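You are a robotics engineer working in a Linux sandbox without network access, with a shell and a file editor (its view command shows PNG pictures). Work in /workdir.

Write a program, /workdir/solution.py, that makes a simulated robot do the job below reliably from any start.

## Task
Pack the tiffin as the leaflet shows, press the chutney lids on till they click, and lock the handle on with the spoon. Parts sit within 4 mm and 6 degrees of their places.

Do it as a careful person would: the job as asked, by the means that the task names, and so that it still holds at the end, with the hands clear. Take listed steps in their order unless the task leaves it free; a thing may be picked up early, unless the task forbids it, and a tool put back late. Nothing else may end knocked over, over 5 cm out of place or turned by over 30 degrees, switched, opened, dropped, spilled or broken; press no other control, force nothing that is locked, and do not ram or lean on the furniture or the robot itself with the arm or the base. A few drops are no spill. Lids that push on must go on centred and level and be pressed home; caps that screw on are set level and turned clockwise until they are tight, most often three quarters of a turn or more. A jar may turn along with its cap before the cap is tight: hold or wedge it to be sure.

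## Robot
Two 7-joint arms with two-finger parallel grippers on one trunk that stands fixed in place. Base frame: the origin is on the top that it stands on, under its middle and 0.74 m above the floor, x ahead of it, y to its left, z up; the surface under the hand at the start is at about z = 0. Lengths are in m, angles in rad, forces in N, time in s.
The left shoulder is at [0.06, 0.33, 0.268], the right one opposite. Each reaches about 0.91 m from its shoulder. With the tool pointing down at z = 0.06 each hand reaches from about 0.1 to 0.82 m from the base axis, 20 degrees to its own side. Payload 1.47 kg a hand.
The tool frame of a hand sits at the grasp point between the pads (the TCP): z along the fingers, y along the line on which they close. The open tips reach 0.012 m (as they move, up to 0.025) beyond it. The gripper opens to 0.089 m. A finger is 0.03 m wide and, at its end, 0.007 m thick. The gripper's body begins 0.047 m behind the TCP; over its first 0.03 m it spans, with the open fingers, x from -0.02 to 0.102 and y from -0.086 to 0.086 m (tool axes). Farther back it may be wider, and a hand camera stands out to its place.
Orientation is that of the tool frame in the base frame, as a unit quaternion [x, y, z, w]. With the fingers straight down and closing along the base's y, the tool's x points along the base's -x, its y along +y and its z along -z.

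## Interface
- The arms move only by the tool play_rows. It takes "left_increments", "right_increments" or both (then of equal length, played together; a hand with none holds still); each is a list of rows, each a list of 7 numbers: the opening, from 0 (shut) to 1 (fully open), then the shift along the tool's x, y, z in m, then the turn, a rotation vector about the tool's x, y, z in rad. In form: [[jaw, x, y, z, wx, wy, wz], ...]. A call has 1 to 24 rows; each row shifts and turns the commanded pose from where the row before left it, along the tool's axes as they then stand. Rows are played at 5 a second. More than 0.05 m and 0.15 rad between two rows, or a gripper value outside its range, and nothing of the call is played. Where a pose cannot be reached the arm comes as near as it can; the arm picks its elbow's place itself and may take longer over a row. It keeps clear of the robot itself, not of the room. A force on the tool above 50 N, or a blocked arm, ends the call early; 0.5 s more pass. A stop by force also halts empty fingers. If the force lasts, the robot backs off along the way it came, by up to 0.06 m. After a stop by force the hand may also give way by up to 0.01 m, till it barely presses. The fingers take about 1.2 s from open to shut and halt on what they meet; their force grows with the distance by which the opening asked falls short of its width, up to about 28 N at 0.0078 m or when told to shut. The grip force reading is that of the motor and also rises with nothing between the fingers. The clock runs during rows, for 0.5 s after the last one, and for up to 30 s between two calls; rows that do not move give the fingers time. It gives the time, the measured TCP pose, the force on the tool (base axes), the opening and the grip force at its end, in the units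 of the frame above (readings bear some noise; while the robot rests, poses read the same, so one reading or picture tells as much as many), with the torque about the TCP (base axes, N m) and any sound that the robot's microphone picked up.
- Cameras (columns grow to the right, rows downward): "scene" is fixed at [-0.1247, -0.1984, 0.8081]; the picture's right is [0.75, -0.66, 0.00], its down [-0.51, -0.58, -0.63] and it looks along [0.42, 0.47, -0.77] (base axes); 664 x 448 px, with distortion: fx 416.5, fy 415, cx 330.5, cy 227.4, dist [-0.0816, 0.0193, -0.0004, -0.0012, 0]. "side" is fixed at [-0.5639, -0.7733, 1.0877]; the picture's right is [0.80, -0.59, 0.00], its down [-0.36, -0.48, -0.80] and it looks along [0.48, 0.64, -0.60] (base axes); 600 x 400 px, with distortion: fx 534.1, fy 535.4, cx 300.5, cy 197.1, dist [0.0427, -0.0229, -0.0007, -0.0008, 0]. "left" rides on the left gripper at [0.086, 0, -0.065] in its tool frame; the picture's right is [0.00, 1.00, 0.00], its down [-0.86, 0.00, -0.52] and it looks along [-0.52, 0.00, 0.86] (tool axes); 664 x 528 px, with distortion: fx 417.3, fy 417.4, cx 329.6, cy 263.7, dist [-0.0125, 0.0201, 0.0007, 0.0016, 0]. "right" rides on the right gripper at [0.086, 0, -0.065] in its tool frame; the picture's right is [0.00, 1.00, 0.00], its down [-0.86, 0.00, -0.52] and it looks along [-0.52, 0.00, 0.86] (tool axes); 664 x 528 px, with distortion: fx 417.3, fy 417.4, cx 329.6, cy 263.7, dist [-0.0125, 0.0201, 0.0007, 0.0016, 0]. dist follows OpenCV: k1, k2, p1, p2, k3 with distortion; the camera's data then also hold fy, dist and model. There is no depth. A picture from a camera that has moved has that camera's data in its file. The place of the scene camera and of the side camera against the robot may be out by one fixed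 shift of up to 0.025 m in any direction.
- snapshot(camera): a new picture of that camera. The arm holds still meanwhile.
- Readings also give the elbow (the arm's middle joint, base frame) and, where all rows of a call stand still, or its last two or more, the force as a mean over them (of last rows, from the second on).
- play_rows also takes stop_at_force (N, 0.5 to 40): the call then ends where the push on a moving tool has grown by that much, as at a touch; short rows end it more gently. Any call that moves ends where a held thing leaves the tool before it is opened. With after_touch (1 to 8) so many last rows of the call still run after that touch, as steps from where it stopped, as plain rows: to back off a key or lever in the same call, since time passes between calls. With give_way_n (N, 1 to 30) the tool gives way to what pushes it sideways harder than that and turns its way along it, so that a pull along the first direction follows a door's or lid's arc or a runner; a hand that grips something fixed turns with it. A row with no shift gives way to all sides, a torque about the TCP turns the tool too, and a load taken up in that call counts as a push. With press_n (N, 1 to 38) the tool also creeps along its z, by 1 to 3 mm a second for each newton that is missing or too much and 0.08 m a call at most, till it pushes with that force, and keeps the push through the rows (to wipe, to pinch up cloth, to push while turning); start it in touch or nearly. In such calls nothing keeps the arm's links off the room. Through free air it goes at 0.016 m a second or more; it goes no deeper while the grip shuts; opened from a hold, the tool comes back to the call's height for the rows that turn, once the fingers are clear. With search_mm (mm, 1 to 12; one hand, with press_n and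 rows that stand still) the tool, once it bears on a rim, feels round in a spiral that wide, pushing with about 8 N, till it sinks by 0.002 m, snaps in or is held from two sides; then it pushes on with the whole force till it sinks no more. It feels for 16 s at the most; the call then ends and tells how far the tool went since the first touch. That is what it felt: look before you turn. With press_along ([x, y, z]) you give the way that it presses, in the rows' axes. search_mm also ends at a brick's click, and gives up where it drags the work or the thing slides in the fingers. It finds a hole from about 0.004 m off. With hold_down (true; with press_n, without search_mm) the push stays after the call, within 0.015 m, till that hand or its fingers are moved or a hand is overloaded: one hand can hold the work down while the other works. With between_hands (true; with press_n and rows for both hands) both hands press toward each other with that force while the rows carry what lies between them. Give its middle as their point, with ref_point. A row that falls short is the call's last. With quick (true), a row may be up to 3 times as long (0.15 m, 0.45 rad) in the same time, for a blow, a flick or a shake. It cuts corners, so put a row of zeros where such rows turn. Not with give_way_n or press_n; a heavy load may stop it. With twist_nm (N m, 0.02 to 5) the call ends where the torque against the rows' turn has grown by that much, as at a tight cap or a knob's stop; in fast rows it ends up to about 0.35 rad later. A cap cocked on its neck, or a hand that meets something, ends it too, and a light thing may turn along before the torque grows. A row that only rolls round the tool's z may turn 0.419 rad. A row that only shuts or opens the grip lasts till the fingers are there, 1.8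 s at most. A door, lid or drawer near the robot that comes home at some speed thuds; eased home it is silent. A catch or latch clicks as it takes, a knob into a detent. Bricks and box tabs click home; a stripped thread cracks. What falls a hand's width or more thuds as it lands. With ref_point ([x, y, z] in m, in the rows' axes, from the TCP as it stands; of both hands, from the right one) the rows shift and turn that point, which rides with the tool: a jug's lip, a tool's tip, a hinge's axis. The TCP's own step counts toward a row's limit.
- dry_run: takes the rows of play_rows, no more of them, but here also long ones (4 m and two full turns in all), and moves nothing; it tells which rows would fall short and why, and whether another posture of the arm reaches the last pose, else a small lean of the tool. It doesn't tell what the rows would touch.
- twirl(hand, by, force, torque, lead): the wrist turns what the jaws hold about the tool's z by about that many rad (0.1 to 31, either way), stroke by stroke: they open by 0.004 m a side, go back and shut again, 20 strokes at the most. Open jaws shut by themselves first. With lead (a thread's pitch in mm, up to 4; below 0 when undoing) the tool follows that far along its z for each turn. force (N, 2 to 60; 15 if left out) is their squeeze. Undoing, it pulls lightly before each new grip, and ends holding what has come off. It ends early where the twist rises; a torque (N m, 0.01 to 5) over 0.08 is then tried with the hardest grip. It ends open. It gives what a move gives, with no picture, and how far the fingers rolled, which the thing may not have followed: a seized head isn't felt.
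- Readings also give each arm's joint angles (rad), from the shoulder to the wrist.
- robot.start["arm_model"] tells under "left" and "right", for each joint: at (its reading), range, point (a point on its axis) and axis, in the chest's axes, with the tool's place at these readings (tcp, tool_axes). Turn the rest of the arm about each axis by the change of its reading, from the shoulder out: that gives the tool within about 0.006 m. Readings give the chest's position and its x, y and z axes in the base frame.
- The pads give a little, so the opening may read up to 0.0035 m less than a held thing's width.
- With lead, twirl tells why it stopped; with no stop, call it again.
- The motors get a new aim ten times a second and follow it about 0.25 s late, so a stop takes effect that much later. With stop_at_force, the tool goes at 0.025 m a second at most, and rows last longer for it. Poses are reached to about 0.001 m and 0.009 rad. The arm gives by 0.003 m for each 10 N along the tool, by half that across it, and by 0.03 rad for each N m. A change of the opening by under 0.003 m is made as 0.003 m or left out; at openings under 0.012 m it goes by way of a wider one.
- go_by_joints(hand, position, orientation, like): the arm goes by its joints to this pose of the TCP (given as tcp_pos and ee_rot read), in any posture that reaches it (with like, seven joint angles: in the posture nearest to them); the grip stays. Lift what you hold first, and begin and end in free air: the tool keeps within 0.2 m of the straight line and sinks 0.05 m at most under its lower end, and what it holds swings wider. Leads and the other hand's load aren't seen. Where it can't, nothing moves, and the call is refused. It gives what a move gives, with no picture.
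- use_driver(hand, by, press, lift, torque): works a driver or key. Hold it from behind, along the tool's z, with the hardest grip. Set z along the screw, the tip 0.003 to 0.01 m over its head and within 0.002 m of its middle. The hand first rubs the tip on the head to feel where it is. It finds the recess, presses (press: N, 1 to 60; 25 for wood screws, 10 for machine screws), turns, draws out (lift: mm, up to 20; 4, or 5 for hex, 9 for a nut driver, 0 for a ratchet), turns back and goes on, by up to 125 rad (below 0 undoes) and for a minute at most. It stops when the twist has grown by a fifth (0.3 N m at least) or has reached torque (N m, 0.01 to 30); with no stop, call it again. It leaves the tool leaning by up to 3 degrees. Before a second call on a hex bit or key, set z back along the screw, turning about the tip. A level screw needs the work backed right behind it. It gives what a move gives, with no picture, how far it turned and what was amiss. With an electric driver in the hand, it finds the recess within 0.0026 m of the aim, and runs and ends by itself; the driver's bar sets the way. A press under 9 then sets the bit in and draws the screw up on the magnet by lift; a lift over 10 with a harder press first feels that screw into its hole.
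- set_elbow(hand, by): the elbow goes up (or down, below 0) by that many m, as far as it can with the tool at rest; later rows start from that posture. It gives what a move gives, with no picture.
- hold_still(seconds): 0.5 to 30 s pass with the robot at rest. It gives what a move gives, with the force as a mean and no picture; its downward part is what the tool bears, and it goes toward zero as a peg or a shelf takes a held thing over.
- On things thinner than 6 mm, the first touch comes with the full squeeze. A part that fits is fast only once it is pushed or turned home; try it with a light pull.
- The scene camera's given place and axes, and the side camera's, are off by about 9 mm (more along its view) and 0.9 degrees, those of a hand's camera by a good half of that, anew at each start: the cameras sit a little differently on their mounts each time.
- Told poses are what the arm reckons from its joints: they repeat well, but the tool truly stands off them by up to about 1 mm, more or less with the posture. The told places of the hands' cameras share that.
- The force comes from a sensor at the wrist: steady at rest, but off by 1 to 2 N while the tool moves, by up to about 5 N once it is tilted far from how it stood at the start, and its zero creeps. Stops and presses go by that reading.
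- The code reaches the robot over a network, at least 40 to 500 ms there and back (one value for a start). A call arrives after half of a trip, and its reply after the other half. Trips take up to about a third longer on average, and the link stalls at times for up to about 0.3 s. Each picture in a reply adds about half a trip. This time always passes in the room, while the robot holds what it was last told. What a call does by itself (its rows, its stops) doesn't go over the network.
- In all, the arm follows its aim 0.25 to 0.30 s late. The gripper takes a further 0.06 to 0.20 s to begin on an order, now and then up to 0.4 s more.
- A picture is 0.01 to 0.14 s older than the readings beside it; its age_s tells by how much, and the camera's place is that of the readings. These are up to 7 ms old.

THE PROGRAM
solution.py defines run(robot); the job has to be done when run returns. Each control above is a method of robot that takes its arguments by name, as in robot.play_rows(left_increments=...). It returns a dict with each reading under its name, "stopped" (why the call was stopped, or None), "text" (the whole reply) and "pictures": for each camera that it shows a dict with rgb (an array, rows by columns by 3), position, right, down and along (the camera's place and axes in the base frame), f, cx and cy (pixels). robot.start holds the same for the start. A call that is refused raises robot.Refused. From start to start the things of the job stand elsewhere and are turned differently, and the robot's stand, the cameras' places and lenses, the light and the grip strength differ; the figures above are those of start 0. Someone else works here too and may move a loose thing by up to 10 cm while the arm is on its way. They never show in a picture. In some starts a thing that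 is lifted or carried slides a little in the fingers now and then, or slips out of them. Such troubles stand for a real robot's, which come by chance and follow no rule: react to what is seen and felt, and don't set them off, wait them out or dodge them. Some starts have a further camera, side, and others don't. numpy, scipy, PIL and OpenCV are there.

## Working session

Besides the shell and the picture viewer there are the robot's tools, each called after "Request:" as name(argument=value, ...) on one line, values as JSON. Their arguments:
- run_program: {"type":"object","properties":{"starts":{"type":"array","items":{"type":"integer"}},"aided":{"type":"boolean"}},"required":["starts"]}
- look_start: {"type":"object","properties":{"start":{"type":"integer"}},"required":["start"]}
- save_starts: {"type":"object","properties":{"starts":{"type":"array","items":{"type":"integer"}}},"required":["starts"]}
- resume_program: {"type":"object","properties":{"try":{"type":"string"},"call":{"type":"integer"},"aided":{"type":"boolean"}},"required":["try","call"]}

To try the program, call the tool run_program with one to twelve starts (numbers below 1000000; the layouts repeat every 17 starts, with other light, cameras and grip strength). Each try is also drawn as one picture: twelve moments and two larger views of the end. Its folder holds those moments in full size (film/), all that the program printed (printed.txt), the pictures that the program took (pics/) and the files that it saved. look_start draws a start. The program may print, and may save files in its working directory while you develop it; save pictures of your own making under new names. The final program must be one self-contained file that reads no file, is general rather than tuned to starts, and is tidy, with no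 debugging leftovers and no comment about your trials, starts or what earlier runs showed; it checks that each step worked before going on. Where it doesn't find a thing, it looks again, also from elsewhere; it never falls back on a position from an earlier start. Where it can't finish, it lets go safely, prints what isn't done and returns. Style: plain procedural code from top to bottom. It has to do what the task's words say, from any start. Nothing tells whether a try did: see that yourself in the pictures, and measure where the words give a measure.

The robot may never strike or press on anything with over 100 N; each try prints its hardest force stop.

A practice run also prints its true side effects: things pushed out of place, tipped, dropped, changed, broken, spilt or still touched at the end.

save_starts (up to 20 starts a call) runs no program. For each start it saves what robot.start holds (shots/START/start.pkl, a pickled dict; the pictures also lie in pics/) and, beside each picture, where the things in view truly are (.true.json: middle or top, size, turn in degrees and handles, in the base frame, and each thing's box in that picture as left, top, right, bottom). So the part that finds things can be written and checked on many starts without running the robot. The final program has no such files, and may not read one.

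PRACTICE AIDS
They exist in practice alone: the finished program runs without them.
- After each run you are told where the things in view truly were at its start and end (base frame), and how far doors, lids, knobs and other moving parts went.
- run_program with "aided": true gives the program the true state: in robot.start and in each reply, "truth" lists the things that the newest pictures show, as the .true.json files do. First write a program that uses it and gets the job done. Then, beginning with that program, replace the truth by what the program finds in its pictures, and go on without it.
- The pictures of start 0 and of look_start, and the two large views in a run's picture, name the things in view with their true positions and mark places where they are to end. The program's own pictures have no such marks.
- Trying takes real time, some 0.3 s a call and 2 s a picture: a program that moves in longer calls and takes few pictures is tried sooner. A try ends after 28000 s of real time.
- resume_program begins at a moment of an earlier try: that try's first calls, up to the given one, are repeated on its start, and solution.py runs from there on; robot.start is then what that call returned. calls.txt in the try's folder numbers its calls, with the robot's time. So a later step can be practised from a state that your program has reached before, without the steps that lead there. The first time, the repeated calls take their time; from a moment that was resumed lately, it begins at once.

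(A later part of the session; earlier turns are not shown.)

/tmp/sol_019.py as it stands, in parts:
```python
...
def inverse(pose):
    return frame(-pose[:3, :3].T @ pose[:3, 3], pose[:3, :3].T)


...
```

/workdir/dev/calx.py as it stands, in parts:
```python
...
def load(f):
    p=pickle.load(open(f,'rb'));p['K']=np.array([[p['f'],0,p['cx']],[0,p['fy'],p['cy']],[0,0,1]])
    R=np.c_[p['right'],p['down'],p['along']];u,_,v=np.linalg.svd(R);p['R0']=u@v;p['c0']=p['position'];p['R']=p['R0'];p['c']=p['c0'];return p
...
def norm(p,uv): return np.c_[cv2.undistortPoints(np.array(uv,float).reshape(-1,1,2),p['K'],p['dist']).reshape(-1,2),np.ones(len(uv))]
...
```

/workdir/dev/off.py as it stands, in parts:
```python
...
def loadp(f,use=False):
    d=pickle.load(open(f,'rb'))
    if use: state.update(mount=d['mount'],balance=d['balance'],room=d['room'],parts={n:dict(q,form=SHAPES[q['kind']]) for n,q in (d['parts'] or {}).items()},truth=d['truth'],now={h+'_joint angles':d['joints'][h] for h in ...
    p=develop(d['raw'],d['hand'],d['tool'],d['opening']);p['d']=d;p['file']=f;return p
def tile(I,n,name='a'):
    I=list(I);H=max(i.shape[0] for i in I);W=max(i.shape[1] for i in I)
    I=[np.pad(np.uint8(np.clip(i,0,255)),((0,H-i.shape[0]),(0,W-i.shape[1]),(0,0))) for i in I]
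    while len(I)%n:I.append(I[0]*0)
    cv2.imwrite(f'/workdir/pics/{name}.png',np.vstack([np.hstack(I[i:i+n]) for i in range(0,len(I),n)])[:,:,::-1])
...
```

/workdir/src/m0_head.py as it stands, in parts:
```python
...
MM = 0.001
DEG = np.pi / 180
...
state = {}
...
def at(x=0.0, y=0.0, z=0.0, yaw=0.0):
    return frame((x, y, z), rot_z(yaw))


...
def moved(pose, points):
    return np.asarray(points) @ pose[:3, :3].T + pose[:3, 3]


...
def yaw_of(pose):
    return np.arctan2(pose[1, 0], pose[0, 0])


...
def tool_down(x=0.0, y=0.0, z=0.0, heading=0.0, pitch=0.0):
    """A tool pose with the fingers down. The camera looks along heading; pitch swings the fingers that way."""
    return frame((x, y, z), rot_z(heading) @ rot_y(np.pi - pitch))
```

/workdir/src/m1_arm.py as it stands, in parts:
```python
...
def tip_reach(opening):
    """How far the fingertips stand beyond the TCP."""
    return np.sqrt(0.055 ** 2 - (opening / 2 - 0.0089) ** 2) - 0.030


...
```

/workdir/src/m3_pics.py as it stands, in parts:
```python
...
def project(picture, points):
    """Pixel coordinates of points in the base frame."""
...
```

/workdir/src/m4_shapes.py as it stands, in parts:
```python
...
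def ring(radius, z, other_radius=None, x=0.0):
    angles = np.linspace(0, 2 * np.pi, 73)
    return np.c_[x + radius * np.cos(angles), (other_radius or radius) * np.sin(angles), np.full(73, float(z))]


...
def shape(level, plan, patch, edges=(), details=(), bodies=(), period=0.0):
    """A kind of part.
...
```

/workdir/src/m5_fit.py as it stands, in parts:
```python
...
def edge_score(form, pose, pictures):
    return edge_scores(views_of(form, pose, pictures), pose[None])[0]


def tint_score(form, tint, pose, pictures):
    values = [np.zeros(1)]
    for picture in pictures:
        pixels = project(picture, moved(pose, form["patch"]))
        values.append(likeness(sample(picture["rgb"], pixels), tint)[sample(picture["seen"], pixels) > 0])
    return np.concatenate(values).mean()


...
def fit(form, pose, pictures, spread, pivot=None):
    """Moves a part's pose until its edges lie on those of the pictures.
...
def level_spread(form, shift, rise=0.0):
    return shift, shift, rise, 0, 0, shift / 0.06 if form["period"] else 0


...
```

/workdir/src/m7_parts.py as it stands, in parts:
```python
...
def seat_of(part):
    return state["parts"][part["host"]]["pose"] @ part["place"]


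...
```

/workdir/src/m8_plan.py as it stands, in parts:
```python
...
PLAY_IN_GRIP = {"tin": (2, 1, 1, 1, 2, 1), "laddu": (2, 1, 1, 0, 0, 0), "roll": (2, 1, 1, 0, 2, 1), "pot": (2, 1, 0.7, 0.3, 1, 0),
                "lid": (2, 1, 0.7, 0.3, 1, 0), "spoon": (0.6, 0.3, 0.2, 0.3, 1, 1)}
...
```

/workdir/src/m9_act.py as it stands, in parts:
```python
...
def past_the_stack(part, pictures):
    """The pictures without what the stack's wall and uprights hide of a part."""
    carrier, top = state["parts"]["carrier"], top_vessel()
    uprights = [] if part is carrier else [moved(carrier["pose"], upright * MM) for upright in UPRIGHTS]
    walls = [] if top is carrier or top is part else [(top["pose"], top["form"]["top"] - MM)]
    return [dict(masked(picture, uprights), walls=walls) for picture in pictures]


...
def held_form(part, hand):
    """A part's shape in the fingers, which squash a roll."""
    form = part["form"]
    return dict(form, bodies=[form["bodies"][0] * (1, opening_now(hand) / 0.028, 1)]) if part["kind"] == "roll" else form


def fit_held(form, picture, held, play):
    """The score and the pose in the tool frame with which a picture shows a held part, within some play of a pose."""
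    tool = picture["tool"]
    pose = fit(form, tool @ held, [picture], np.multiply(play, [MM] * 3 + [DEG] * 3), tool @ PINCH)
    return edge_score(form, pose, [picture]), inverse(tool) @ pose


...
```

```bash
cd /workdir && grep "picture.*hold first roll" runs/042_start43/log.txt; cat > /tmp/v.py <<'E'
exec(open('dev/off.py').read())
import re
n=[int(re.search(r'picture (\d+)',l).group(1)) for l in open('runs/042_start43/log.txt') if 'picture' in l and 'hold first roll' in l]
p=loadp(f'runs/042_start43/p{n[0]:03d}.pkl',True);op=p['d']['opening'];half=op/2;tip=tip_reach(op)
lo=np.array([230,250]);hi=np.array([430,528]);z=3.5
im=cv2.resize(p['raw'][lo[1]:hi[1],lo[0]:hi[0]],None,fx=z,fy=z,interpolation=cv2.INTER_CUBIC)
P=[(0.015,s*(half+t),tip-h) for s in (1,-1) for t in (0,0.007) for h in (0,0.01,0.02,0.03)]
Q=[(0.009,s*(half+0.013),tip-h) for s in (1,-1) for h in (0.01,0.02,0.03)]
for pts,c in ((P,(255,0,255)),(Q,(0,255,255))):
    for u in project(p,moved(p['tool'],np.array(pts))):cv2.circle(im,tuple(np.int32((u-lo+0.5)*z).tolist()),3,c,-1)
tile([np.clip((im/255.)**0.6*255,0,255)],1)
E
python3 /tmp/v.py
```

```text
[344.6]   picture 39 left hold first roll
[353.0]   picture 40 left hold first roll
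```

View /workdir/pics/a.png

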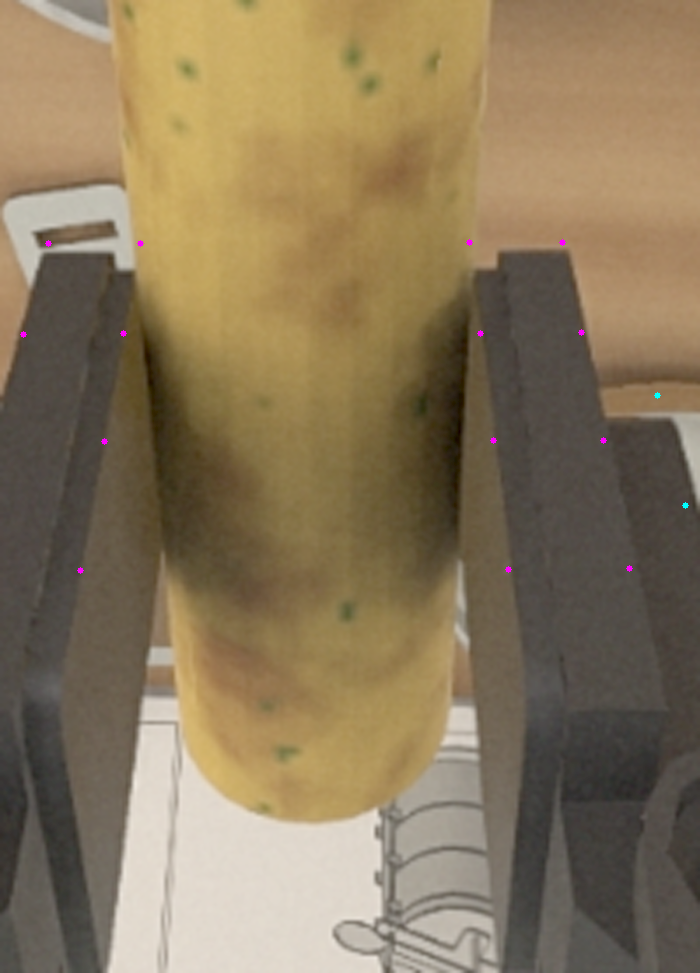

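```bash
cd /workdir && grep -B4 -A3 "left the tool" runs/042_start40/log.txt | sed 's/  */ /g' | cut -c1-170; grep -B9 "middle tin l seen" runs/042_start42/log.txt | grep -v "route\| go \|picture" | head -4 | cut -c1-170; grep "search\|track middle.*pick" runs/042_start42/log.txt | cut -c1-170; grep "red pot" runs/042_start35/log.txt | grep -v picture | sed 's/  */ /g' | cut -c1-170 | head -12; grep "green pot" runs/042_start41/log.txt | grep -v picture | sed 's/  */ /g' | cut -c1-170 | head -6
```

```text
[1681.8] glide [281.4 11.3 176.9] [ 0.4 -0.2 -0.4 -1.4 -1.4 0.7] [-0.2 0.4 0.1] 0.0328
[1685.2] glide [281.3 11.5 141.6] [ 0.3 -0.2 -0.5 -1.4 -1.4 0.7] [-0.3 0.3 0.2] 0.0328
[1685.2] pick miss [ 0.1 -0.1 0.2]
[1686.7] grip 0.026000000000000002 0.0276 5.4 [-0.3 0.4 1. ]
[1687.8] said play_rows stopped in row 4 (left hand): the held thing left the tool; the commanded pose is now the measured one
[1687.8] glide stop [ 1.1 -1. 0.4] [ 0.6 -0.1 1.7]
[1693.5] glide [280.1 12.9 235.2] [-0.1 0.3 -0.3 -0. 0. 0. ] [-0.3 0.5 -0.1] 0.0324
[1693.5] route left 0 1
--
[1715.8] glide [281. 12.9 177.1] [-0.2 0.1 -0.1 -0. 2.8 0.6] [-0.1 0.3 0.1] 0.0324
[1719.2] glide [281. 12.9 141.9] [-0.2 0.3 0.2 -0. 2.8 0.6] [-0.1 0.3 0. ] 0.0324
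[1719.2] pick miss [ 0.3 -0.2 -0.4]
[1721.2] grip 0.026000000000000002 0.0276 2.7 [-0.1 0.4 0.5]
[1722.5] said play_rows stopped in row 3 (left hand): the held thing left the tool; the commanded pose is now the measured one
[1722.5] glide stop [ 0.1 -0.2 0.6] [0.1 0.4 0.8]
[1728.2] glide [279.1 13.7 235.2] [ 0.2 -0.2 -0.3 -0. -0. 2.8] [0. 0.3 0.1] 0.032
[1728.2] route left 0 1
[581.1]  track carrier 0.68 moved [ 0.1  0.   0.   0.  -0.   2.2] true [ 0.7 -0.7  0.8] y-0.2 t0/0 inspect
[581.1]  track lower tin 0.97 moved [-0.   0.1 -0.1 -0.   0.  -2.3] true [ 0.9  0.1 -0.1] y-0.3 t0/0 inspect
[581.1]  track first roll 0.82 moved [-0.   0.  -0.   0.  -0.  -1.8] true [ 0.5 -0.8 -0.1] y0.1 t0/0 inspect
[581.1]  track second roll 0.64 moved [-0.  -0.  -0.  -0.  -0.  -3.7] true [ 0.1 -2.9 -0.1] y-0.2 t0/0 inspect
[546.7]  track middle tin 0.0 moved [ -6.8   3.   -0.    0.    0.  -73.3] true [ 87.5 -37.7  -0.3] y5.0 t0/0 pick middle tin
[557.1]   picture 52 left search
[562.2]   picture 53 left search
[569.5]   picture 54 left search
[569.5] ! search middle tin 0 0.89 [0.2292 0.4707 0.0002] [ 0.9 -0.1 -0.2] y0.4 t0/0
[597.2]  track middle tin 0.8 moved [ 0.3  0.1 -0.   0.   0.  -5.2] true [ 0.6 -0.3 -0.2] y0.7 t0/0 pick middle tin
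[136.8] found red pot 0.8 [ 0.4951 -0.065 0.0001] -0.0
[745.0] plan red pot 1.9 left [ 0.7337 0.4025 -0. 1.5084 0. 1.2306 1.5191] [ 0.3822 -0.9901 -0.2152 2.7606 -0.1834 1.3638 -2.7184] False
[762.4] track red pot 0.86 moved [ 1.6 0.8 -0. -0. 0. -0. ] true [-1.5 -0.9 -0.1] y0.0 t0/0 pick red pot
[790.1] ! red pot l seen [399. 170.4 -54.1] true [337.6 168.8 -54. ] y0.0 t0/0
[790.1] plan red pot 2.1 left [ 1.2692 0.5009 -0.6947 1.4846 0.3273 1.2744 0.0156] [ 0.3825 -0.9907 -0.215 2.7608 -0.1834 1.3641 -2.7177] False
[805.9] track red pot 0.0 moved [ 7.7 -5.6 0. 0. -0. 0. ] true [ 30.6 -43.6 -0.1] y0.0 t0/0 pick red pot
[826.2] ! search red pot 0 0.86 [ 0.4856 -0.0063 0.0006] [ 0.4 1.3 -0.6] y0.0 t0/0
[836.3] ! red pot l seen [337.6 169.3 -53.7] true [337.6 168.8 -54. ] y0.0 t0/0
[836.3] plan red pot 1.8 right [ 0.6488 0.2223 -0. 1.7613 0. 1.158 -2.7546] [ 0.9398 0.9079 0.7174 0.8291 -0.5449 1.5486 1.3248] False
[859.5] plan red pot 1.5 right [ 0.6488 0.2223 -0. 1.7613 0. 1.158 -2.7546] [ 0.9433 0.9164 0.7242 0.8153 -0.5536 1.5555 1.3189] False
[881.1] track red pot 0.87 moved [ 0.2 1.5 0. -0. 0. -0. ] true [ 0.4 -0.4 -0.6] y0.0 t0/0 pick red pot
[907.3] hold red pot 0.87 0.87 off grip [ 0.4 -0.3 -0.8 -0.4 -0.8 0. ] slid [ 0.2 -0.4 0.3 0.3 0.7 -0. ] true [-0.2 0.3 -0.5] y0.0 t0/0 0.0384
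[146.6] found green pot 0.81 [ 0.3768 -0.2071 -0.0004] 0.0
[750.2] plan green pot 1.1 left [ 1.0356 0.539 -0. 1.302 0. 1.3006 2.3446] [ 1.0138 -0.2549 -0. 2.3044 0. 1.0921 0.9636] False
[766.9] track green pot 0.0 moved [-1.6 10. -0. -0. 0. -0. ] true [25.2 44.2 0.4] y0.0 t0/0 pick green pot
[784.1] ! search green pot 0 0.81 [ 0.4236 -0.2442 -0.0006] [-0.6 0.2 0.6] y0.0 t0/0
[793.0] ! green pot l seen [233. 169.3 -54. ] true [234.4 165.8 -54. ] y0.0 t0/0
[793.0] plan green pot 1.1 left [ 1.0083 0.8532 0. 0.7837 -0. 1.5047 -2.395 ] [ 1.014 -0.2543 -0. 2.3039 -0. 1.0921 0.966 ] False
```

```bash
cd /workdir && for s in 42 45 35; do echo == $s; grep "laddu . seen\|grip 0.026\|pick miss\|track .*laddu.*pick" runs/042_start$s/log.txt | awk '/pick miss/{m=$0;next} /track/{t=$0;next} /grip/{sub(/.*laddu [0-9.]* moved/,"  look",t);sub(/-?0\. +-?0\. +-?0\. +-?0\. *\]/,"]",t);sub(/ y0.*/,"",t);sub(/.*pick/,"",m);print t,m,"grip",$4,$5;next} {sub(/ y0.*/,"");print}' | sed 's/  */ /g'; done
```

```text
== 42
[1402.9] ! first laddu l seen [-1.8 -0. 0. ] true [-3.4 0.3 -1.5]
 look [-1.1 -0.1 ] true [ 1. -0.2 -1.5] miss [0.3 0.1 0. ] grip 0.0268 2.4
[1441.5] ! first laddu l seen [-0.6 -0.9 0. ] true [-2.4 -0.7 -1.5]
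[1554.7] ! second laddu l seen [-2. -1.5 0. ] true [-2.6 -1.4 -1.5]
 look [-1.2 0.3 ] true [ 0.7 0.8 -1.3] miss [-0.2 -0.2 -0.4] grip 0.0272 2.5
[1593.0] ! second laddu l seen [-2.2 0.3 0. ] true [-2.6 0.6 -1.5]
 look [-1.1 0.1 ] true [ 0.3 0.8 -1.1] miss [ 0.1 0.2 -0.4] grip 0.0272 2.9
[1628.8] ! second laddu l seen [-2.2 2.2 -0. ] true [-2.7 2.6 -1.5]
 look [ 0.9 -0.1 ] true [-0.3 -0.7 -1.5] miss [-0.2 0.1 0. ] grip 0.0268 2.4
[1665.3] ! second laddu l seen [-2.3 1. -0. ] true [-3.6 1.5 -1.5]
[1774.7] ! third laddu l seen [-2. 0.7 -0. ] true [-3.4 0.6 -1.5]
 look [ 0.2 -0.6 ] true [-0.5 1. -1.4] miss [-0.7 -0.1 -0.8] grip 0.0264 2.1
[1811.0] ! third laddu l seen [-2.1 0.1 0. ] true [-4.4 -0.5 -1.5]
 look [ 0.4 0.3 ] true [ 0.1 1. -1.3] miss [ 0.3 0.1 -0.1] grip 0.0268 3.5
[1846.6] ! third laddu l seen [-1.7 1.1 0. ] true [-3.4 0.6 -1.5]
[1966.7] ! fourth laddu l seen [ 0.4 -0.2 0. ] true [-0.6 0.4 -1.5]
== 45
[1418.3] ! first laddu l seen [0.4 4.1 0. ] true [ 0.7 3.2 -1.5]
 look [ 0.6 0.6 ] true [-0.2 -1.5 -0.6] miss [ 0.3 0.1 -0.2] grip 0.0288 8.1
[1459.1] ! first laddu l seen [-1.5 2.7 0. ] true [-1.2 2.1 -1.5]
 look [ 1. 0.6 ] true [-1.5 0. -0.4] miss [-0.1 -0.1 0.5] grip 0.0275 5.3
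[1493.0] ! first laddu l seen [-1.3 2.1 -0. ] true [-1.1 0.1 -1.5]
 look [ 0. -0.2 ] true [-0.2 -1.7 -1. ] miss [0.5 0. 0.3] grip 0.0273 6.4
[1535.4] ! first laddu l seen [-1.2 1.8 0. ] true [-1.2 1.1 -1.5]
[1639.1] ! second laddu l seen [-2.8 -0.2 -0. ] true [-3.9 -0.4 -1.5]
 look [-0.9 0. ] true [ 1.2 0.5 -0.7] miss [-0.1 -0. -0.1] grip 0.0288 7.8
[1675.6] ! second laddu l seen [-0.4 0.6 -0. ] true [-0.9 0.8 -1.5]
[1785.0] ! third laddu l seen [-2.8 -1.1 -0. ] true [-3.1 -1.3 -1.5]
 look [-1.4 0.5 ] true [ 0.7 0.1 -0.9] miss [ 0.2 0.3 -0.5] grip 0.0288 8.7
[1820.7] ! third laddu l seen [ 0.1 1. -0. ] true [-0.2 0.9 -1.5]
[1925.0] ! fourth laddu l seen [ 3.2 2.7 -0. ] true [ 3.1 2.3 -1.5]
 look [-0.3 0.3 ] true [-0.4 0.4 -0.7] miss [0.5 0.2 0. ] grip 0.0283 6.0
[1962.0] ! fourth laddu l seen [0.1 1.9 0. ] true [ 0.1 1.1 -1.5]
== 35
[1483.0] ! first laddu l seen [0.6 2.2 0. ] true [ 1.4 1. -1.5]
 look [ 0.4 -0.1 ] true [ 0.1 -0.5 -1.7] miss [-0.2 -0. -0.4] grip 0.0265 2.4
[1514.0] ! first laddu l seen [ 1.8 0.6 -0. ] true [ 2.3 -0.2 -1.5]
[1609.1] ! second laddu l seen [-1. 0.2 0. ] true [-0.4 -1.1 -1.5]
[1704.7] ! third laddu l seen [-0.4 -2.3 0. ] true [ 0.3 -3.8 -1.5]
 look [ 0.4 -0.1 ] true [ 0.3 0.6 -1.7] miss [-0.1 0.1 -0.9] grip 0.0269 4.0
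[1736.9] ! third laddu l seen [ 0.2 -0.7 0. ] true [ 0.6 -1.8 -1.5]
[1836.6] ! fourth laddu l seen [3.6 1.9 0. ] true [ 4.2 0.1 -1.5]
 look [ 0.2 0. ] true [ 0.2 0.7 -1.7] miss [-0.1 0. -0.6] grip 0.0269 4.9
[1868.3] ! fourth laddu l seen [2.6 1.5 0. ] true [ 3.4 1.3 -1.5]
 look [-0.6 -0.2 ] true [ 0.1 0.1 -1.5] miss [-0. 0.1 -0.4] grip 0.0271 2.9
[1899.6] ! fourth laddu l seen [ 1.8 0.3 -0. ] true [ 2.2 0.4 -1.5]
```

```bash
cd /workdir && cat > dev/t_lad.py <<'E'
exec(open('dev/off.py').read())
import re
for d in sys.argv[1:]:
    L=[(int(m.group(1)),m.group(2)) for m in (re.search(r'picture (\d+) \w+ (.*)',l) for l in open(d+'/log.txt')) if m]
    for i,(n,t) in enumerate(L[:-2]):
        if t.startswith('hold') and 'laddu' in t and L[i+1][1]=='inspect':
            a=pickle.load(open(f'{d}/p{n:03d}.pkl','rb'));b=pickle.load(open(f'{d}/p{n+1:03d}.pkl','rb'));g=pickle.load(open(f'{d}/p{n-3:03d}.pkl','rb'))
            T=a['tool'];near=lambda tr,p:min([o for o in tr if o['name']=='laddu'],key=lambda o:np.linalg.norm(np.array(o['centre'])-p))
            o=near(a['truth'],moved(T,(0,0,0.02)));q=near(b['truth'],np.array(o['centre']));s=near(g['truth'],moved(g['tool'],(0,0,0.08)))
            part=a['parts'][t[5:]];seat=a['parts']['upper tin']['pose']@part['place'];R=T[:3,:3].T
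            print(d[-2:],a['hand'][0],'inhand',(moved(inverse(T),o['centre'])*1000).round(),'aim err',(R@(np.array(o['centre'])-seat[:3,3])*1000)[:2].round(),'fall',(R@(np.array(q['centre'])-o['centre'])*1000)[:2].round(),'tilt',s['tilt'],o['tilt'],q['tilt'],'yaw',round((s['yaw']-yaw_of(g['tool'])/DEG)%360),round((o['yaw']-yaw_of(T)/DEG)%360),round((q['yaw']-yaw_of(T)/DEG)%360),round(a['opening']*1000,1))
E
python3 dev/t_lad.py runs/042_start{35,36,40,41,42,43,45}
```

```text
35 l inhand [-9.  0. 24.] aim err [-0. -0.] fall [-0.  2.] tilt 35 34 35 yaw 183 182 182 32.0
35 l inhand [-8. -0. 22.] aim err [-1. -0.] fall [-1. -1.] tilt 35 34 35 yaw 256 257 258 31.5
35 l inhand [-10.   1.  23.] aim err [-0.  1.] fall [0. 2.] tilt 35 34 35 yaw 188 188 188 32.4
35 l inhand [-10.   0.  23.] aim err [-3.  1.] fall [0. 1.] tilt 35 35 35 yaw 87 86 85 32.4
36 l inhand [-7. -1. 22.] aim err [ 1. -1.] fall [1. 2.] tilt 35 35 35 yaw 348 348 346 31.6
36 l inhand [-7.  0. 23.] aim err [1. 1.] fall [0. 1.] tilt 35 34 35 yaw 78 77 78 31.6
36 l inhand [-8.  0. 22.] aim err [0. 0.] fall [0. 3.] tilt 35 35 35 yaw 192 192 192 32.4
36 l inhand [-11.  -0.  23.] aim err [-1. -0.] fall [-1.  3.] tilt 35 34 35 yaw 65 66 68 32.8
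40 l inhand [-9.  0. 24.] aim err [-1.  0.] fall [0. 2.] tilt 35 34 35 yaw 193 192 192 32.0
40 r inhand [-9. -1. 22.] aim err [-1. -2.] fall [-2.  3.] tilt 35 34 39 yaw 349 348 346 31.6
40 l inhand [-9.  0. 24.] aim err [-1.  0.] fall [0. 2.] tilt 35 32 35 yaw 193 192 193 32.0
40 l inhand [-10.  -0.  23.] aim err [-1. -0.] fall [-2.  2.] tilt 35 34 35 yaw 97 98 99 32.4
41 l inhand [-10.   0.  24.] aim err [-2.  0.] fall [ 2. -2.] tilt 35 35 35 yaw 243 244 245 32.7
41 l inhand [-11.  -1.  23.] aim err [-1. -0.] fall [1. 1.] tilt 35 34 35 yaw 78 79 79 31.5
41 r inhand [-10.   1.  22.] aim err [-0.  0.] fall [2. 0.] tilt 35 34 35 yaw 157 156 157 30.4
41 l inhand [-9.  1. 24.] aim err [-1.  1.] fall [0. 1.] tilt 35 34 35 yaw 183 182 182 31.9
42 l inhand [-7. -0. 24.] aim err [ 1. -1.] fall [1. 2.] tilt 35 35 35 yaw 349 349 347 31.6
42 l inhand [-9. -1. 22.] aim err [-1. -0.] fall [-1.  2.] tilt 35 35 35 yaw 321 321 319 31.2
42 l inhand [-9.  1. 24.] aim err [-1.  1.] fall [-1. -1.] tilt 35 34 35 yaw 170 170 168 31.6
42 l inhand [-9.  1. 24.] aim err [-1.  1.] fall [-0. -1.] tilt 35 35 35 yaw 159 158 157 30.4
43 l inhand [-7.  0. 23.] aim err [1. 0.] fall [ 0. -3.] tilt 35 35 35 yaw 248 248 250 32.4
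43 l inhand [-8.  0. 24.] aim err [0. 0.] fall [0. 1.] tilt 35 35 35 yaw 192 192 192 32.0
43 l inhand [ 6. -0. 21.] aim err [-2. -0.] fall [-0. -1.] tilt 35 33 35 yaw 259 258 258 31.7
43 l inhand [10.  0. 23.] aim err [-0.  0.] fall [ 2. -0.] tilt 35 35 35 yaw 155 154 154 30.4
45 l inhand [-10.   0.  23.] aim err [-3.  1.] fall [0. 2.] tilt 35 34 35 yaw 193 193 193 31.9
45 l inhand [-10.  -0.  23.] aim err [-2. -0.] fall [-0. -1.] tilt 35 33 35 yaw 258 258 259 31.5
45 l inhand [-9.  1. 23.] aim err [-2.  1.] fall [0. 1.] tilt 35 34 35 yaw 92 92 93 32.3
45 l inhand [-13.   0.  22.] aim err [-3.  0.] fall [-0.  2.] tilt 35 34 35 yaw 71 71 73 31.9
```

```bash
cd /workdir && cat > dev/t_lad2.py <<'E'
exec(open('dev/off.py').read())
import re
kind=sys.argv[1]
for d in sys.argv[2:]:
    L=[(int(m.group(1)),m.group(2)) for m in (re.search(r'picture (\d+) \w+ (.*)',l) for l in open(d+'/log.txt')) if m];out=[]
    for i,(n,t) in enumerate(L[:-2]):
        if t.startswith('hold') and kind in t and L[i+1][1]=='inspect':
            r=[]
            for k in (n-2,n-1,n):
                p=loadp(f'{d}/p{k:03d}.pkl',True);T=p['tool'];state['now'][p['d']['hand']+'_grip_width']=p['d']['opening']
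                o=min([o for o in p['d']['truth'] if kind in o['name']],key=lambda o:np.linalg.norm(np.array(o['centre'])-moved(T,(0,0,0.02))))
                c=moved(inverse(T),o['centre'])
                part=state['parts'][t[5:]]
                if k==n-2:nom=moved(inverse(T),part['pose'][:3,3])[0];held=at(nom,0,0)@inverse(tool_down(z=0.036))
                s,h=fit_held(held_form(part,p['d']['hand']),p,held,PLAY_IN_GRIP[kind])
                r.append((c[0]-nom,c[0]-moved(h,(0,0,0.0145))[0],c[2]-moved(h,(0,0,0.0145))[2]))
            r=np.array(r)*1000;out.append(f'nom {r[:,0].mean():.1f} sight {r[:,1].mean():.1f} z {r[:,2].mean():.1f}')
    print(d[-2:],' | '.join(out))
E
python3 dev/t_lad2.py laddu runs/042_start{35,36,40,41,42,43,45}; cat src/m5_fit.py | sed -n 1,125p
```

```text
35 nom -0.5 sight -1.6 z 2.6 | nom 0.0 sight -2.6 z 2.8 | nom -1.0 sight -2.5 z 2.5 | nom -1.5 sight -2.4 z 3.1
36 nom -0.3 sight -1.5 z 2.3 | nom 0.8 sight -2.8 z 3.3 | nom -0.2 sight -2.0 z 2.4 | nom -0.8 sight -4.2 z 3.9
40 nom -0.7 sight -2.3 z 2.0 | nom -0.2 sight -1.5 z 2.4 | nom -1.0 sight -3.7 z 2.3 | nom -0.3 sight -2.4 z 2.7
41 nom -1.9 sight -3.1 z 2.7 | nom -0.9 sight -2.9 z 2.3 | nom -0.2 sight -2.2 z 1.9 | nom -1.1 sight -2.7 z 2.6
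42 nom -0.0 sight -2.2 z 2.9 | nom -0.9 sight -1.9 z 1.9 | nom -0.7 sight -2.7 z 2.6 | nom -0.3 sight -2.7 z 2.4
43 nom 0.8 sight -3.2 z 2.8 | nom 0.5 sight -2.4 z 3.2 | nom -1.8 sight -2.9 z 2.9 | nom -0.8 sight -1.1 z 2.5
45 nom -1.8 sight -3.3 z 2.2 | nom -2.7 sight -3.6 z 2.1 | nom -1.6 sight -3.3 z 2.6 | nom -2.8 sight -4.8 z 2.7


# ---------------------------------------------------------------- finding parts in pictures

def likeness(rgb, tint):
    red, green, red_spread, green_spread = TINTS[tint]
    colour = shares(rgb)
    return np.exp(-0.5 * (((colour[..., 0] - red) / red_spread) ** 2 + ((colour[..., 1] - green) / green_spread) ** 2))


def edge_field(rgb, faint):
    """The way across the edge at each pixel as a doubled angle; its length nears 1 where the edge is plain."""
    across, down = (cv2.Scharr(rgb, cv2.CV_32F, *order, scale=1 / 32) for order in ((1, 0), (0, 1)))
    xx, yy, xy = (cv2.transform(a * b, np.ones((1, 3))) for a, b in ((across, across), (down, down), (across, down)))
    return np.dstack([xx - yy, 2 * xy]) / (xx + yy + faint ** 2)[..., None]


def doubled(normals):
    return np.c_[normals[:, 0] ** 2 - normals[:, 1] ** 2, 2 * normals[:, 0] * normals[:, 1]]


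def behind_wall(points, eye, pose, height):
    """Which points the round wall of a tin, or of the stack, hides from the eye."""
    start = moved(inverse(pose), points)
    way = moved(inverse(pose), eye) - start
    a, b = (way[:, :2] ** 2).sum(axis=1) + 1e-12, (way[:, :2] * start[:, :2]).sum(axis=1)
    root = b * b - a * ((start[:, :2] ** 2).sum(axis=1) - 0.0585 ** 2)
    crossings = (-b + np.sqrt(np.maximum(root, 0)) * np.array([[1], [-1]])) / a
    return (root > 0) & np.any((crossings > 0) & (start[:, 2] + crossings * way[:, 2] < height), axis=0)


def edges_in_view(form, pose, picture):
    """The edge points of a part that a picture shows, in the part's frame, and the way across each in the picture."""
    outlines = []
    for body in form["bodies"]:
        corners = cv2.convexHull(np.float32(project(picture, moved(pose, body))), returnPoints=False).ravel()
        outlines.append(body[np.r_[corners, corners[0]]])
    edges = np.vstack([form["edges"], form["details"], dotted(outlines, 2 * MM if len(outlines) == 1 else 10 * MM)])
    points, eye = moved(pose, edges[:, :3]), picture["pose"][:3, 3]
    pixels = project(picture, points)
    along = project(picture, moved(pose, edges[:, :3] + 0.2 * MM * edges[:, 3:])) - pixels
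    shown = sample(picture["seen"], pixels) > 0
    for wall in picture.get("walls", []) + ([(pose, form["top"] - MM)] if form["plan"][0, 2] == 60 * MM else []):
        shown &= ~behind_wall(points, eye, *wall)
    normals = along[:, ::-1] * (1, -1) / (np.linalg.norm(along, axis=1, keepdims=True) + 1e-9)
    return edges[shown, :3], normals[shown]


def views_of(form, pose, pictures):
    views = [(picture, *edges_in_view(form, pose, picture)) for picture in pictures]
    return [view for view in views if len(view[1]) >= 8]


def edge_scores(views, poses):
    """How well the edges agree with the pictures, from 0 to 1, for each of several nearby poses."""
    total = np.zeros(len(poses))
    for picture, points, normals in views:
        pixels = project(picture, points @ poses[:, :3, :3].transpose(0, 2, 1) + poses[:, None, :3, 3])
        total += (sample(picture["field"], pixels) * doubled(normals)).sum(axis=(1, 2))
    return total / max(16, sum(len(points) for _, points, _ in views))


def edge_score(form, pose, pictures):
    return edge_scores(views_of(form, pose, pictures), pose[None])[0]


def tint_score(form, tint, pose, pictures):
    values = [np.zeros(1)]
    for picture in pictures:
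        pixels = project(picture, moved(pose, form["patch"]))
        values.append(likeness(sample(picture["rgb"], pixels), tint)[sample(picture["seen"], pixels) > 0])
    return np.concatenate(values).mean()


def nearest_edges(picture, pixels, normals, reach):
    """How far along each normal the picture's edge lies, in pixels, and how plain it is."""
    steps = np.arange(-2 * reach - 1, 2 * reach + 1.1, 0.25)
    profile = sample(picture["rgb"], pixels[:, None] + steps[:, None] * normals[:, None])
    slope = np.linalg.norm(ndimage.gaussian_filter1d(profile, 2, axis=1, order=1, mode="nearest"), axis=2) * 4
    before, here, after = slope[:, :-2], slope[:, 1:-1], slope[:, 2:]
    merit = ((here >= before) & (here > after)) * here / (here + 12) * np.exp(-0.5 * (steps[1:-1] / reach) ** 2)
    best = (np.arange(len(pixels)), merit.argmax(axis=1))
    between = (after[best] - before[best]) / (2 * (2 * here[best] - before[best] - after[best]) + 1e-6)
    return steps[1:-1][best[1]] + 0.25 * np.clip(between, -1, 1), (merit[best] > 0) * here[best] ** 2 / (here[best] ** 2 + 40)


def fit(form, pose, pictures, spread, pivot=None):
    """Moves a part's pose until its edges lie on those of the pictures.

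    spread is how far it may be off: three shifts and three turns in the axes of pivot.
    """
    pivot, spread = pose if pivot is None else pivot, np.array(spread) + 1e-7
    rest = inverse(pivot) @ pose
    views, chance, six = views_of(form, pose, pictures), np.random.default_rng(0), np.zeros(6)
    for width in (1, 0.7, 0.4, 0.25, 0.15, 0.08):
        tries = six + np.vstack([np.zeros(6), chance.normal(size=(300, 6))]) * spread * width
        poses = np.tile(np.eye(4), (len(tries), 1, 1))
        poses[:, :3, 3], poses[:, :3, :3] = tries[:, :3], Rotation.from_rotvec(tries[:, 3:]).as_matrix()
        six = tries[(edge_scores(views, pivot @ poses @ rest) - 0.003 * ((tries / spread) ** 2).sum(axis=1)).argmax()]
    for reach in (2.5, 2, 1.5, 1.5):
        poses = [pivot @ twist(six + change) @ rest for change in np.vstack([np.zeros(6), np.diag(spread) * 0.01])]
        rows = [np.zeros((0, 8))]
        for picture, points, normals in views_of(form, poses[0], pictures):
            pixels = np.array([project(picture, moved(nearby, points)) for nearby in poses])
            slopes = ((pixels[1:] - pixels[0]) * normals).sum(axis=2).T * 100
            rows.append(np.column_stack([slopes, *nearest_edges(picture, pixels[0], normals, reach)]))
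        rows, step = np.vstack(rows), np.zeros(6)
        for _ in range(5):
            weight = rows[:, 7] / (1 + ((rows[:, 6] - rows[:, :6] @ step) / (0.5 * reach)) ** 2)
            weighted = rows[:, :6].T * weight
            step = np.linalg.solve(weighted @ rows[:, :6] + np.eye(6), weighted @ rows[:, 6] - six / spread)
        six = six + step * spread
    return pivot @ twist(six) @ rest


def level_spread(form, shift, rise=0.0):
    return shift, shift, rise, 0, 0, shift / 0.06 if form["period"] else 0


def best_views(pictures, pose, count=5):
    """The pictures that see a place from nearest and steepest."""
    def cost(picture):
        way = picture["pose"][:3, 3] - pose[:3, 3]
        return way @ way / way[2]
    near = moved(pose, ring(0.03, 0.02)[::9])
```

```bash
cd /workdir && cat > dev/t_fp.py <<'E'
exec(open('dev/off.py').read())
import re,collections
R=collections.defaultdict(lambda:([],[]))
for d in sys.argv[1:]:
    L=[int(m.group(1)) for m in (re.search(r'picture (\d+) \w+ inspect',l) for l in open(d+'/log.txt')) if m]
    seen=set()
    for a,b in zip(L[::2],L[1::2]):
        P=[loadp(f'{d}/p{k:03d}.pkl',True) for k in (a,b)]
        parts=list(state['parts'].values());k=max(i for i,p in enumerate(parts) if p['packed'])
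        if k in seen:continue
        seen.add(k)
        for j in (k+1,k):
            if not 0<j<len(parts):continue
            q=parts[j];q['packed']=False;form=q['form'];views=past_the_stack(q,P)
            pose=fit(form,seat_of(q),views,level_spread(form,(1.5 if q['tint']=='steel' else 4)*MM));s=edge_score(form,pose,views)
            if q['tint']!='steel':s*=min(1,2.5*tint_score(form,q['tint'],pose,views))
            R[q['name'] if q['tint']=='steel' else q['kind']][j==k].append(round(float(s),2))
for k,(f,t) in R.items():print(k,'absent',sorted(f)[-3:],'present',sorted(t)[:4])
E
python3 dev/t_fp.py runs/042_start{35,36,40,41,42,43,45}
```

```text
lower tin absent [0.05, 0.06, 0.12] present [0.93, 0.93, 0.93, 0.93]
roll absent [0.01, 0.01, 0.01] present [0.64, 0.68, 0.7, 0.7]
middle tin absent [0.2, 0.2, 0.2] present [0.91, 0.91, 0.91, 0.91]
pot absent [0.03, 0.04, 0.05] present [0.68, 0.7, 0.71, 0.72]
lid absent [0.43, 0.44, 0.46] present [0.71, 0.72, 0.73, 0.74]
upper tin absent [0.03, 0.04, 0.04] present [0.85, 0.86, 0.86, 0.87]
laddu absent [0.0, 0.0, 0.0] present [0.58, 0.61, 0.63, 0.65]
cover absent [0.29, 0.3, 0.3] present [0.85, 0.86, 0.86, 0.87]
handle absent [0.03, 0.03, 0.03] present [0.6, 0.67, 0.67, 0.73]
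spoon absent [0.07, 0.07, 0.1] present [0.54, 0.56, 0.6, 0.61]
```

```bash
cd /workdir && cat > dev/t_lad3.py <<'E'
exec(open('dev/off.py').read())
import re
S=[]
for d in sys.argv[1:]:
    L=[(int(m.group(1)),m.group(2)) for m in (re.search(r'picture (\d+) \w+ (.*)',l) for l in open(d+'/log.txt')) if m]
    for i,(n,t) in enumerate(L[:-2]):
        if t.startswith('hold') and 'laddu' in t and L[i+1][1]=='inspect':
            p=loadp(f'{d}/p{n-3:03d}.pkl',True)
            o=min([o for o in p['d']['truth'] if o['name']=='laddu'],key=lambda o:np.linalg.norm(np.array(o['centre'])-moved(p['tool'],(0,0,0.08))))
            P=[loadp(f'{d}/p{k:03d}.pkl',True) for k in (n+1,n+2)];part=state['parts'][t[5:]]
            q=min([o for o in P[0]['d']['truth'] if o['name']=='laddu'],key=lambda o:np.linalg.norm(np.array(o['centre'])-part['pose'][:3,3]))
            S.append((d[-2:],p,o,p['d']['parts'][t[5:]]['pose'],past_the_stack(part,P),q,part['pose']))
print('z of pick pose',np.array([s[3][2,3] for s in S])*1000,[s[2]['centre'][2] for s in S][:8])
for zc,rx,rz in ((14.5,16.1,15),(13.6,16,15.4),(13.6,15.6,15.2),(13,15.8,15.3)):
    form=shape(14.5,[(0,0,17,30)],[ring(9,14.5)],bodies=[np.vstack([ring(rx*np.cos(a),zc+rz*np.sin(a))[::2] for a in np.linspace(-1.45,1.45,17)])])
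    E=[]
    for s,p,o,pose,V,q,qp in S:
        pose=pose.copy();pose[2,3]=0.004
        f=fit(form,pose,[p],level_spread(form,3*MM));g=fit(form,qp,V,level_spread(form,3*MM))
        E.append([*(p['tool'][:3,:3].T@(np.array(o['centre'])-f[:3,3]))[:2]*1000,edge_score(form,f,[p]),*(np.array(q['centre'])-g[:3,3])[:2]*1000,edge_score(form,g,V)])
    E=np.array(E);print(zc,rx,rz,E.mean(0).round(2),E.std(0).round(2),E[:,0].reshape(-1,4).mean(1).round(1))
E
python3 dev/t_lad3.py runs/042_start{35,36,40,41,42,43,45}
```

```text
z of pick pose [5.2607 5.2748 5.0944 4.904  4.6868 5.0631 4.6206 4.9182 4.8565 4.7246 5.0918 5.2629 4.8752 4.8593 4.8247 4.7176 4.5675 4.5464 4.5648 4.6717 4.6973 4.7477 4.9877 4.9874 4.6112 4.7615 4.9605 4.8422] [0.018, 0.018, 0.018, 0.018, 0.018, 0.018, 0.018, 0.018]
14.5 16.1 15 [-0.07 -0.28  0.74  0.01  0.18  0.7 ] [0.98 0.61 0.08 0.69 0.55 0.05] [ 0.2  0.5 -0.  -0.1 -0.2  0.4 -1.4]
13.6 16 15.4 [ 0.56 -0.4   0.69  0.1   0.08  0.67] [1.09 0.68 0.09 0.81 0.67 0.05] [ 0.7  2.   0.4  0.4  0.3  0.9 -0.8]
13.6 15.6 15.2 [ 1.23 -0.51  0.55 -0.22 -0.06  0.6 ] [1.14 1.18 0.07 1.21 1.09 0.03] [ 1.5  2.4  1.5  0.5  1.7  1.5 -0.4]
13 15.8 15.3 [ 1.53 -0.69  0.59  0.01 -0.07  0.62] [1.09 0.94 0.07 0.91 0.87 0.03] [1.8 2.  1.5 1.2 1.9 1.9 0.4]
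```

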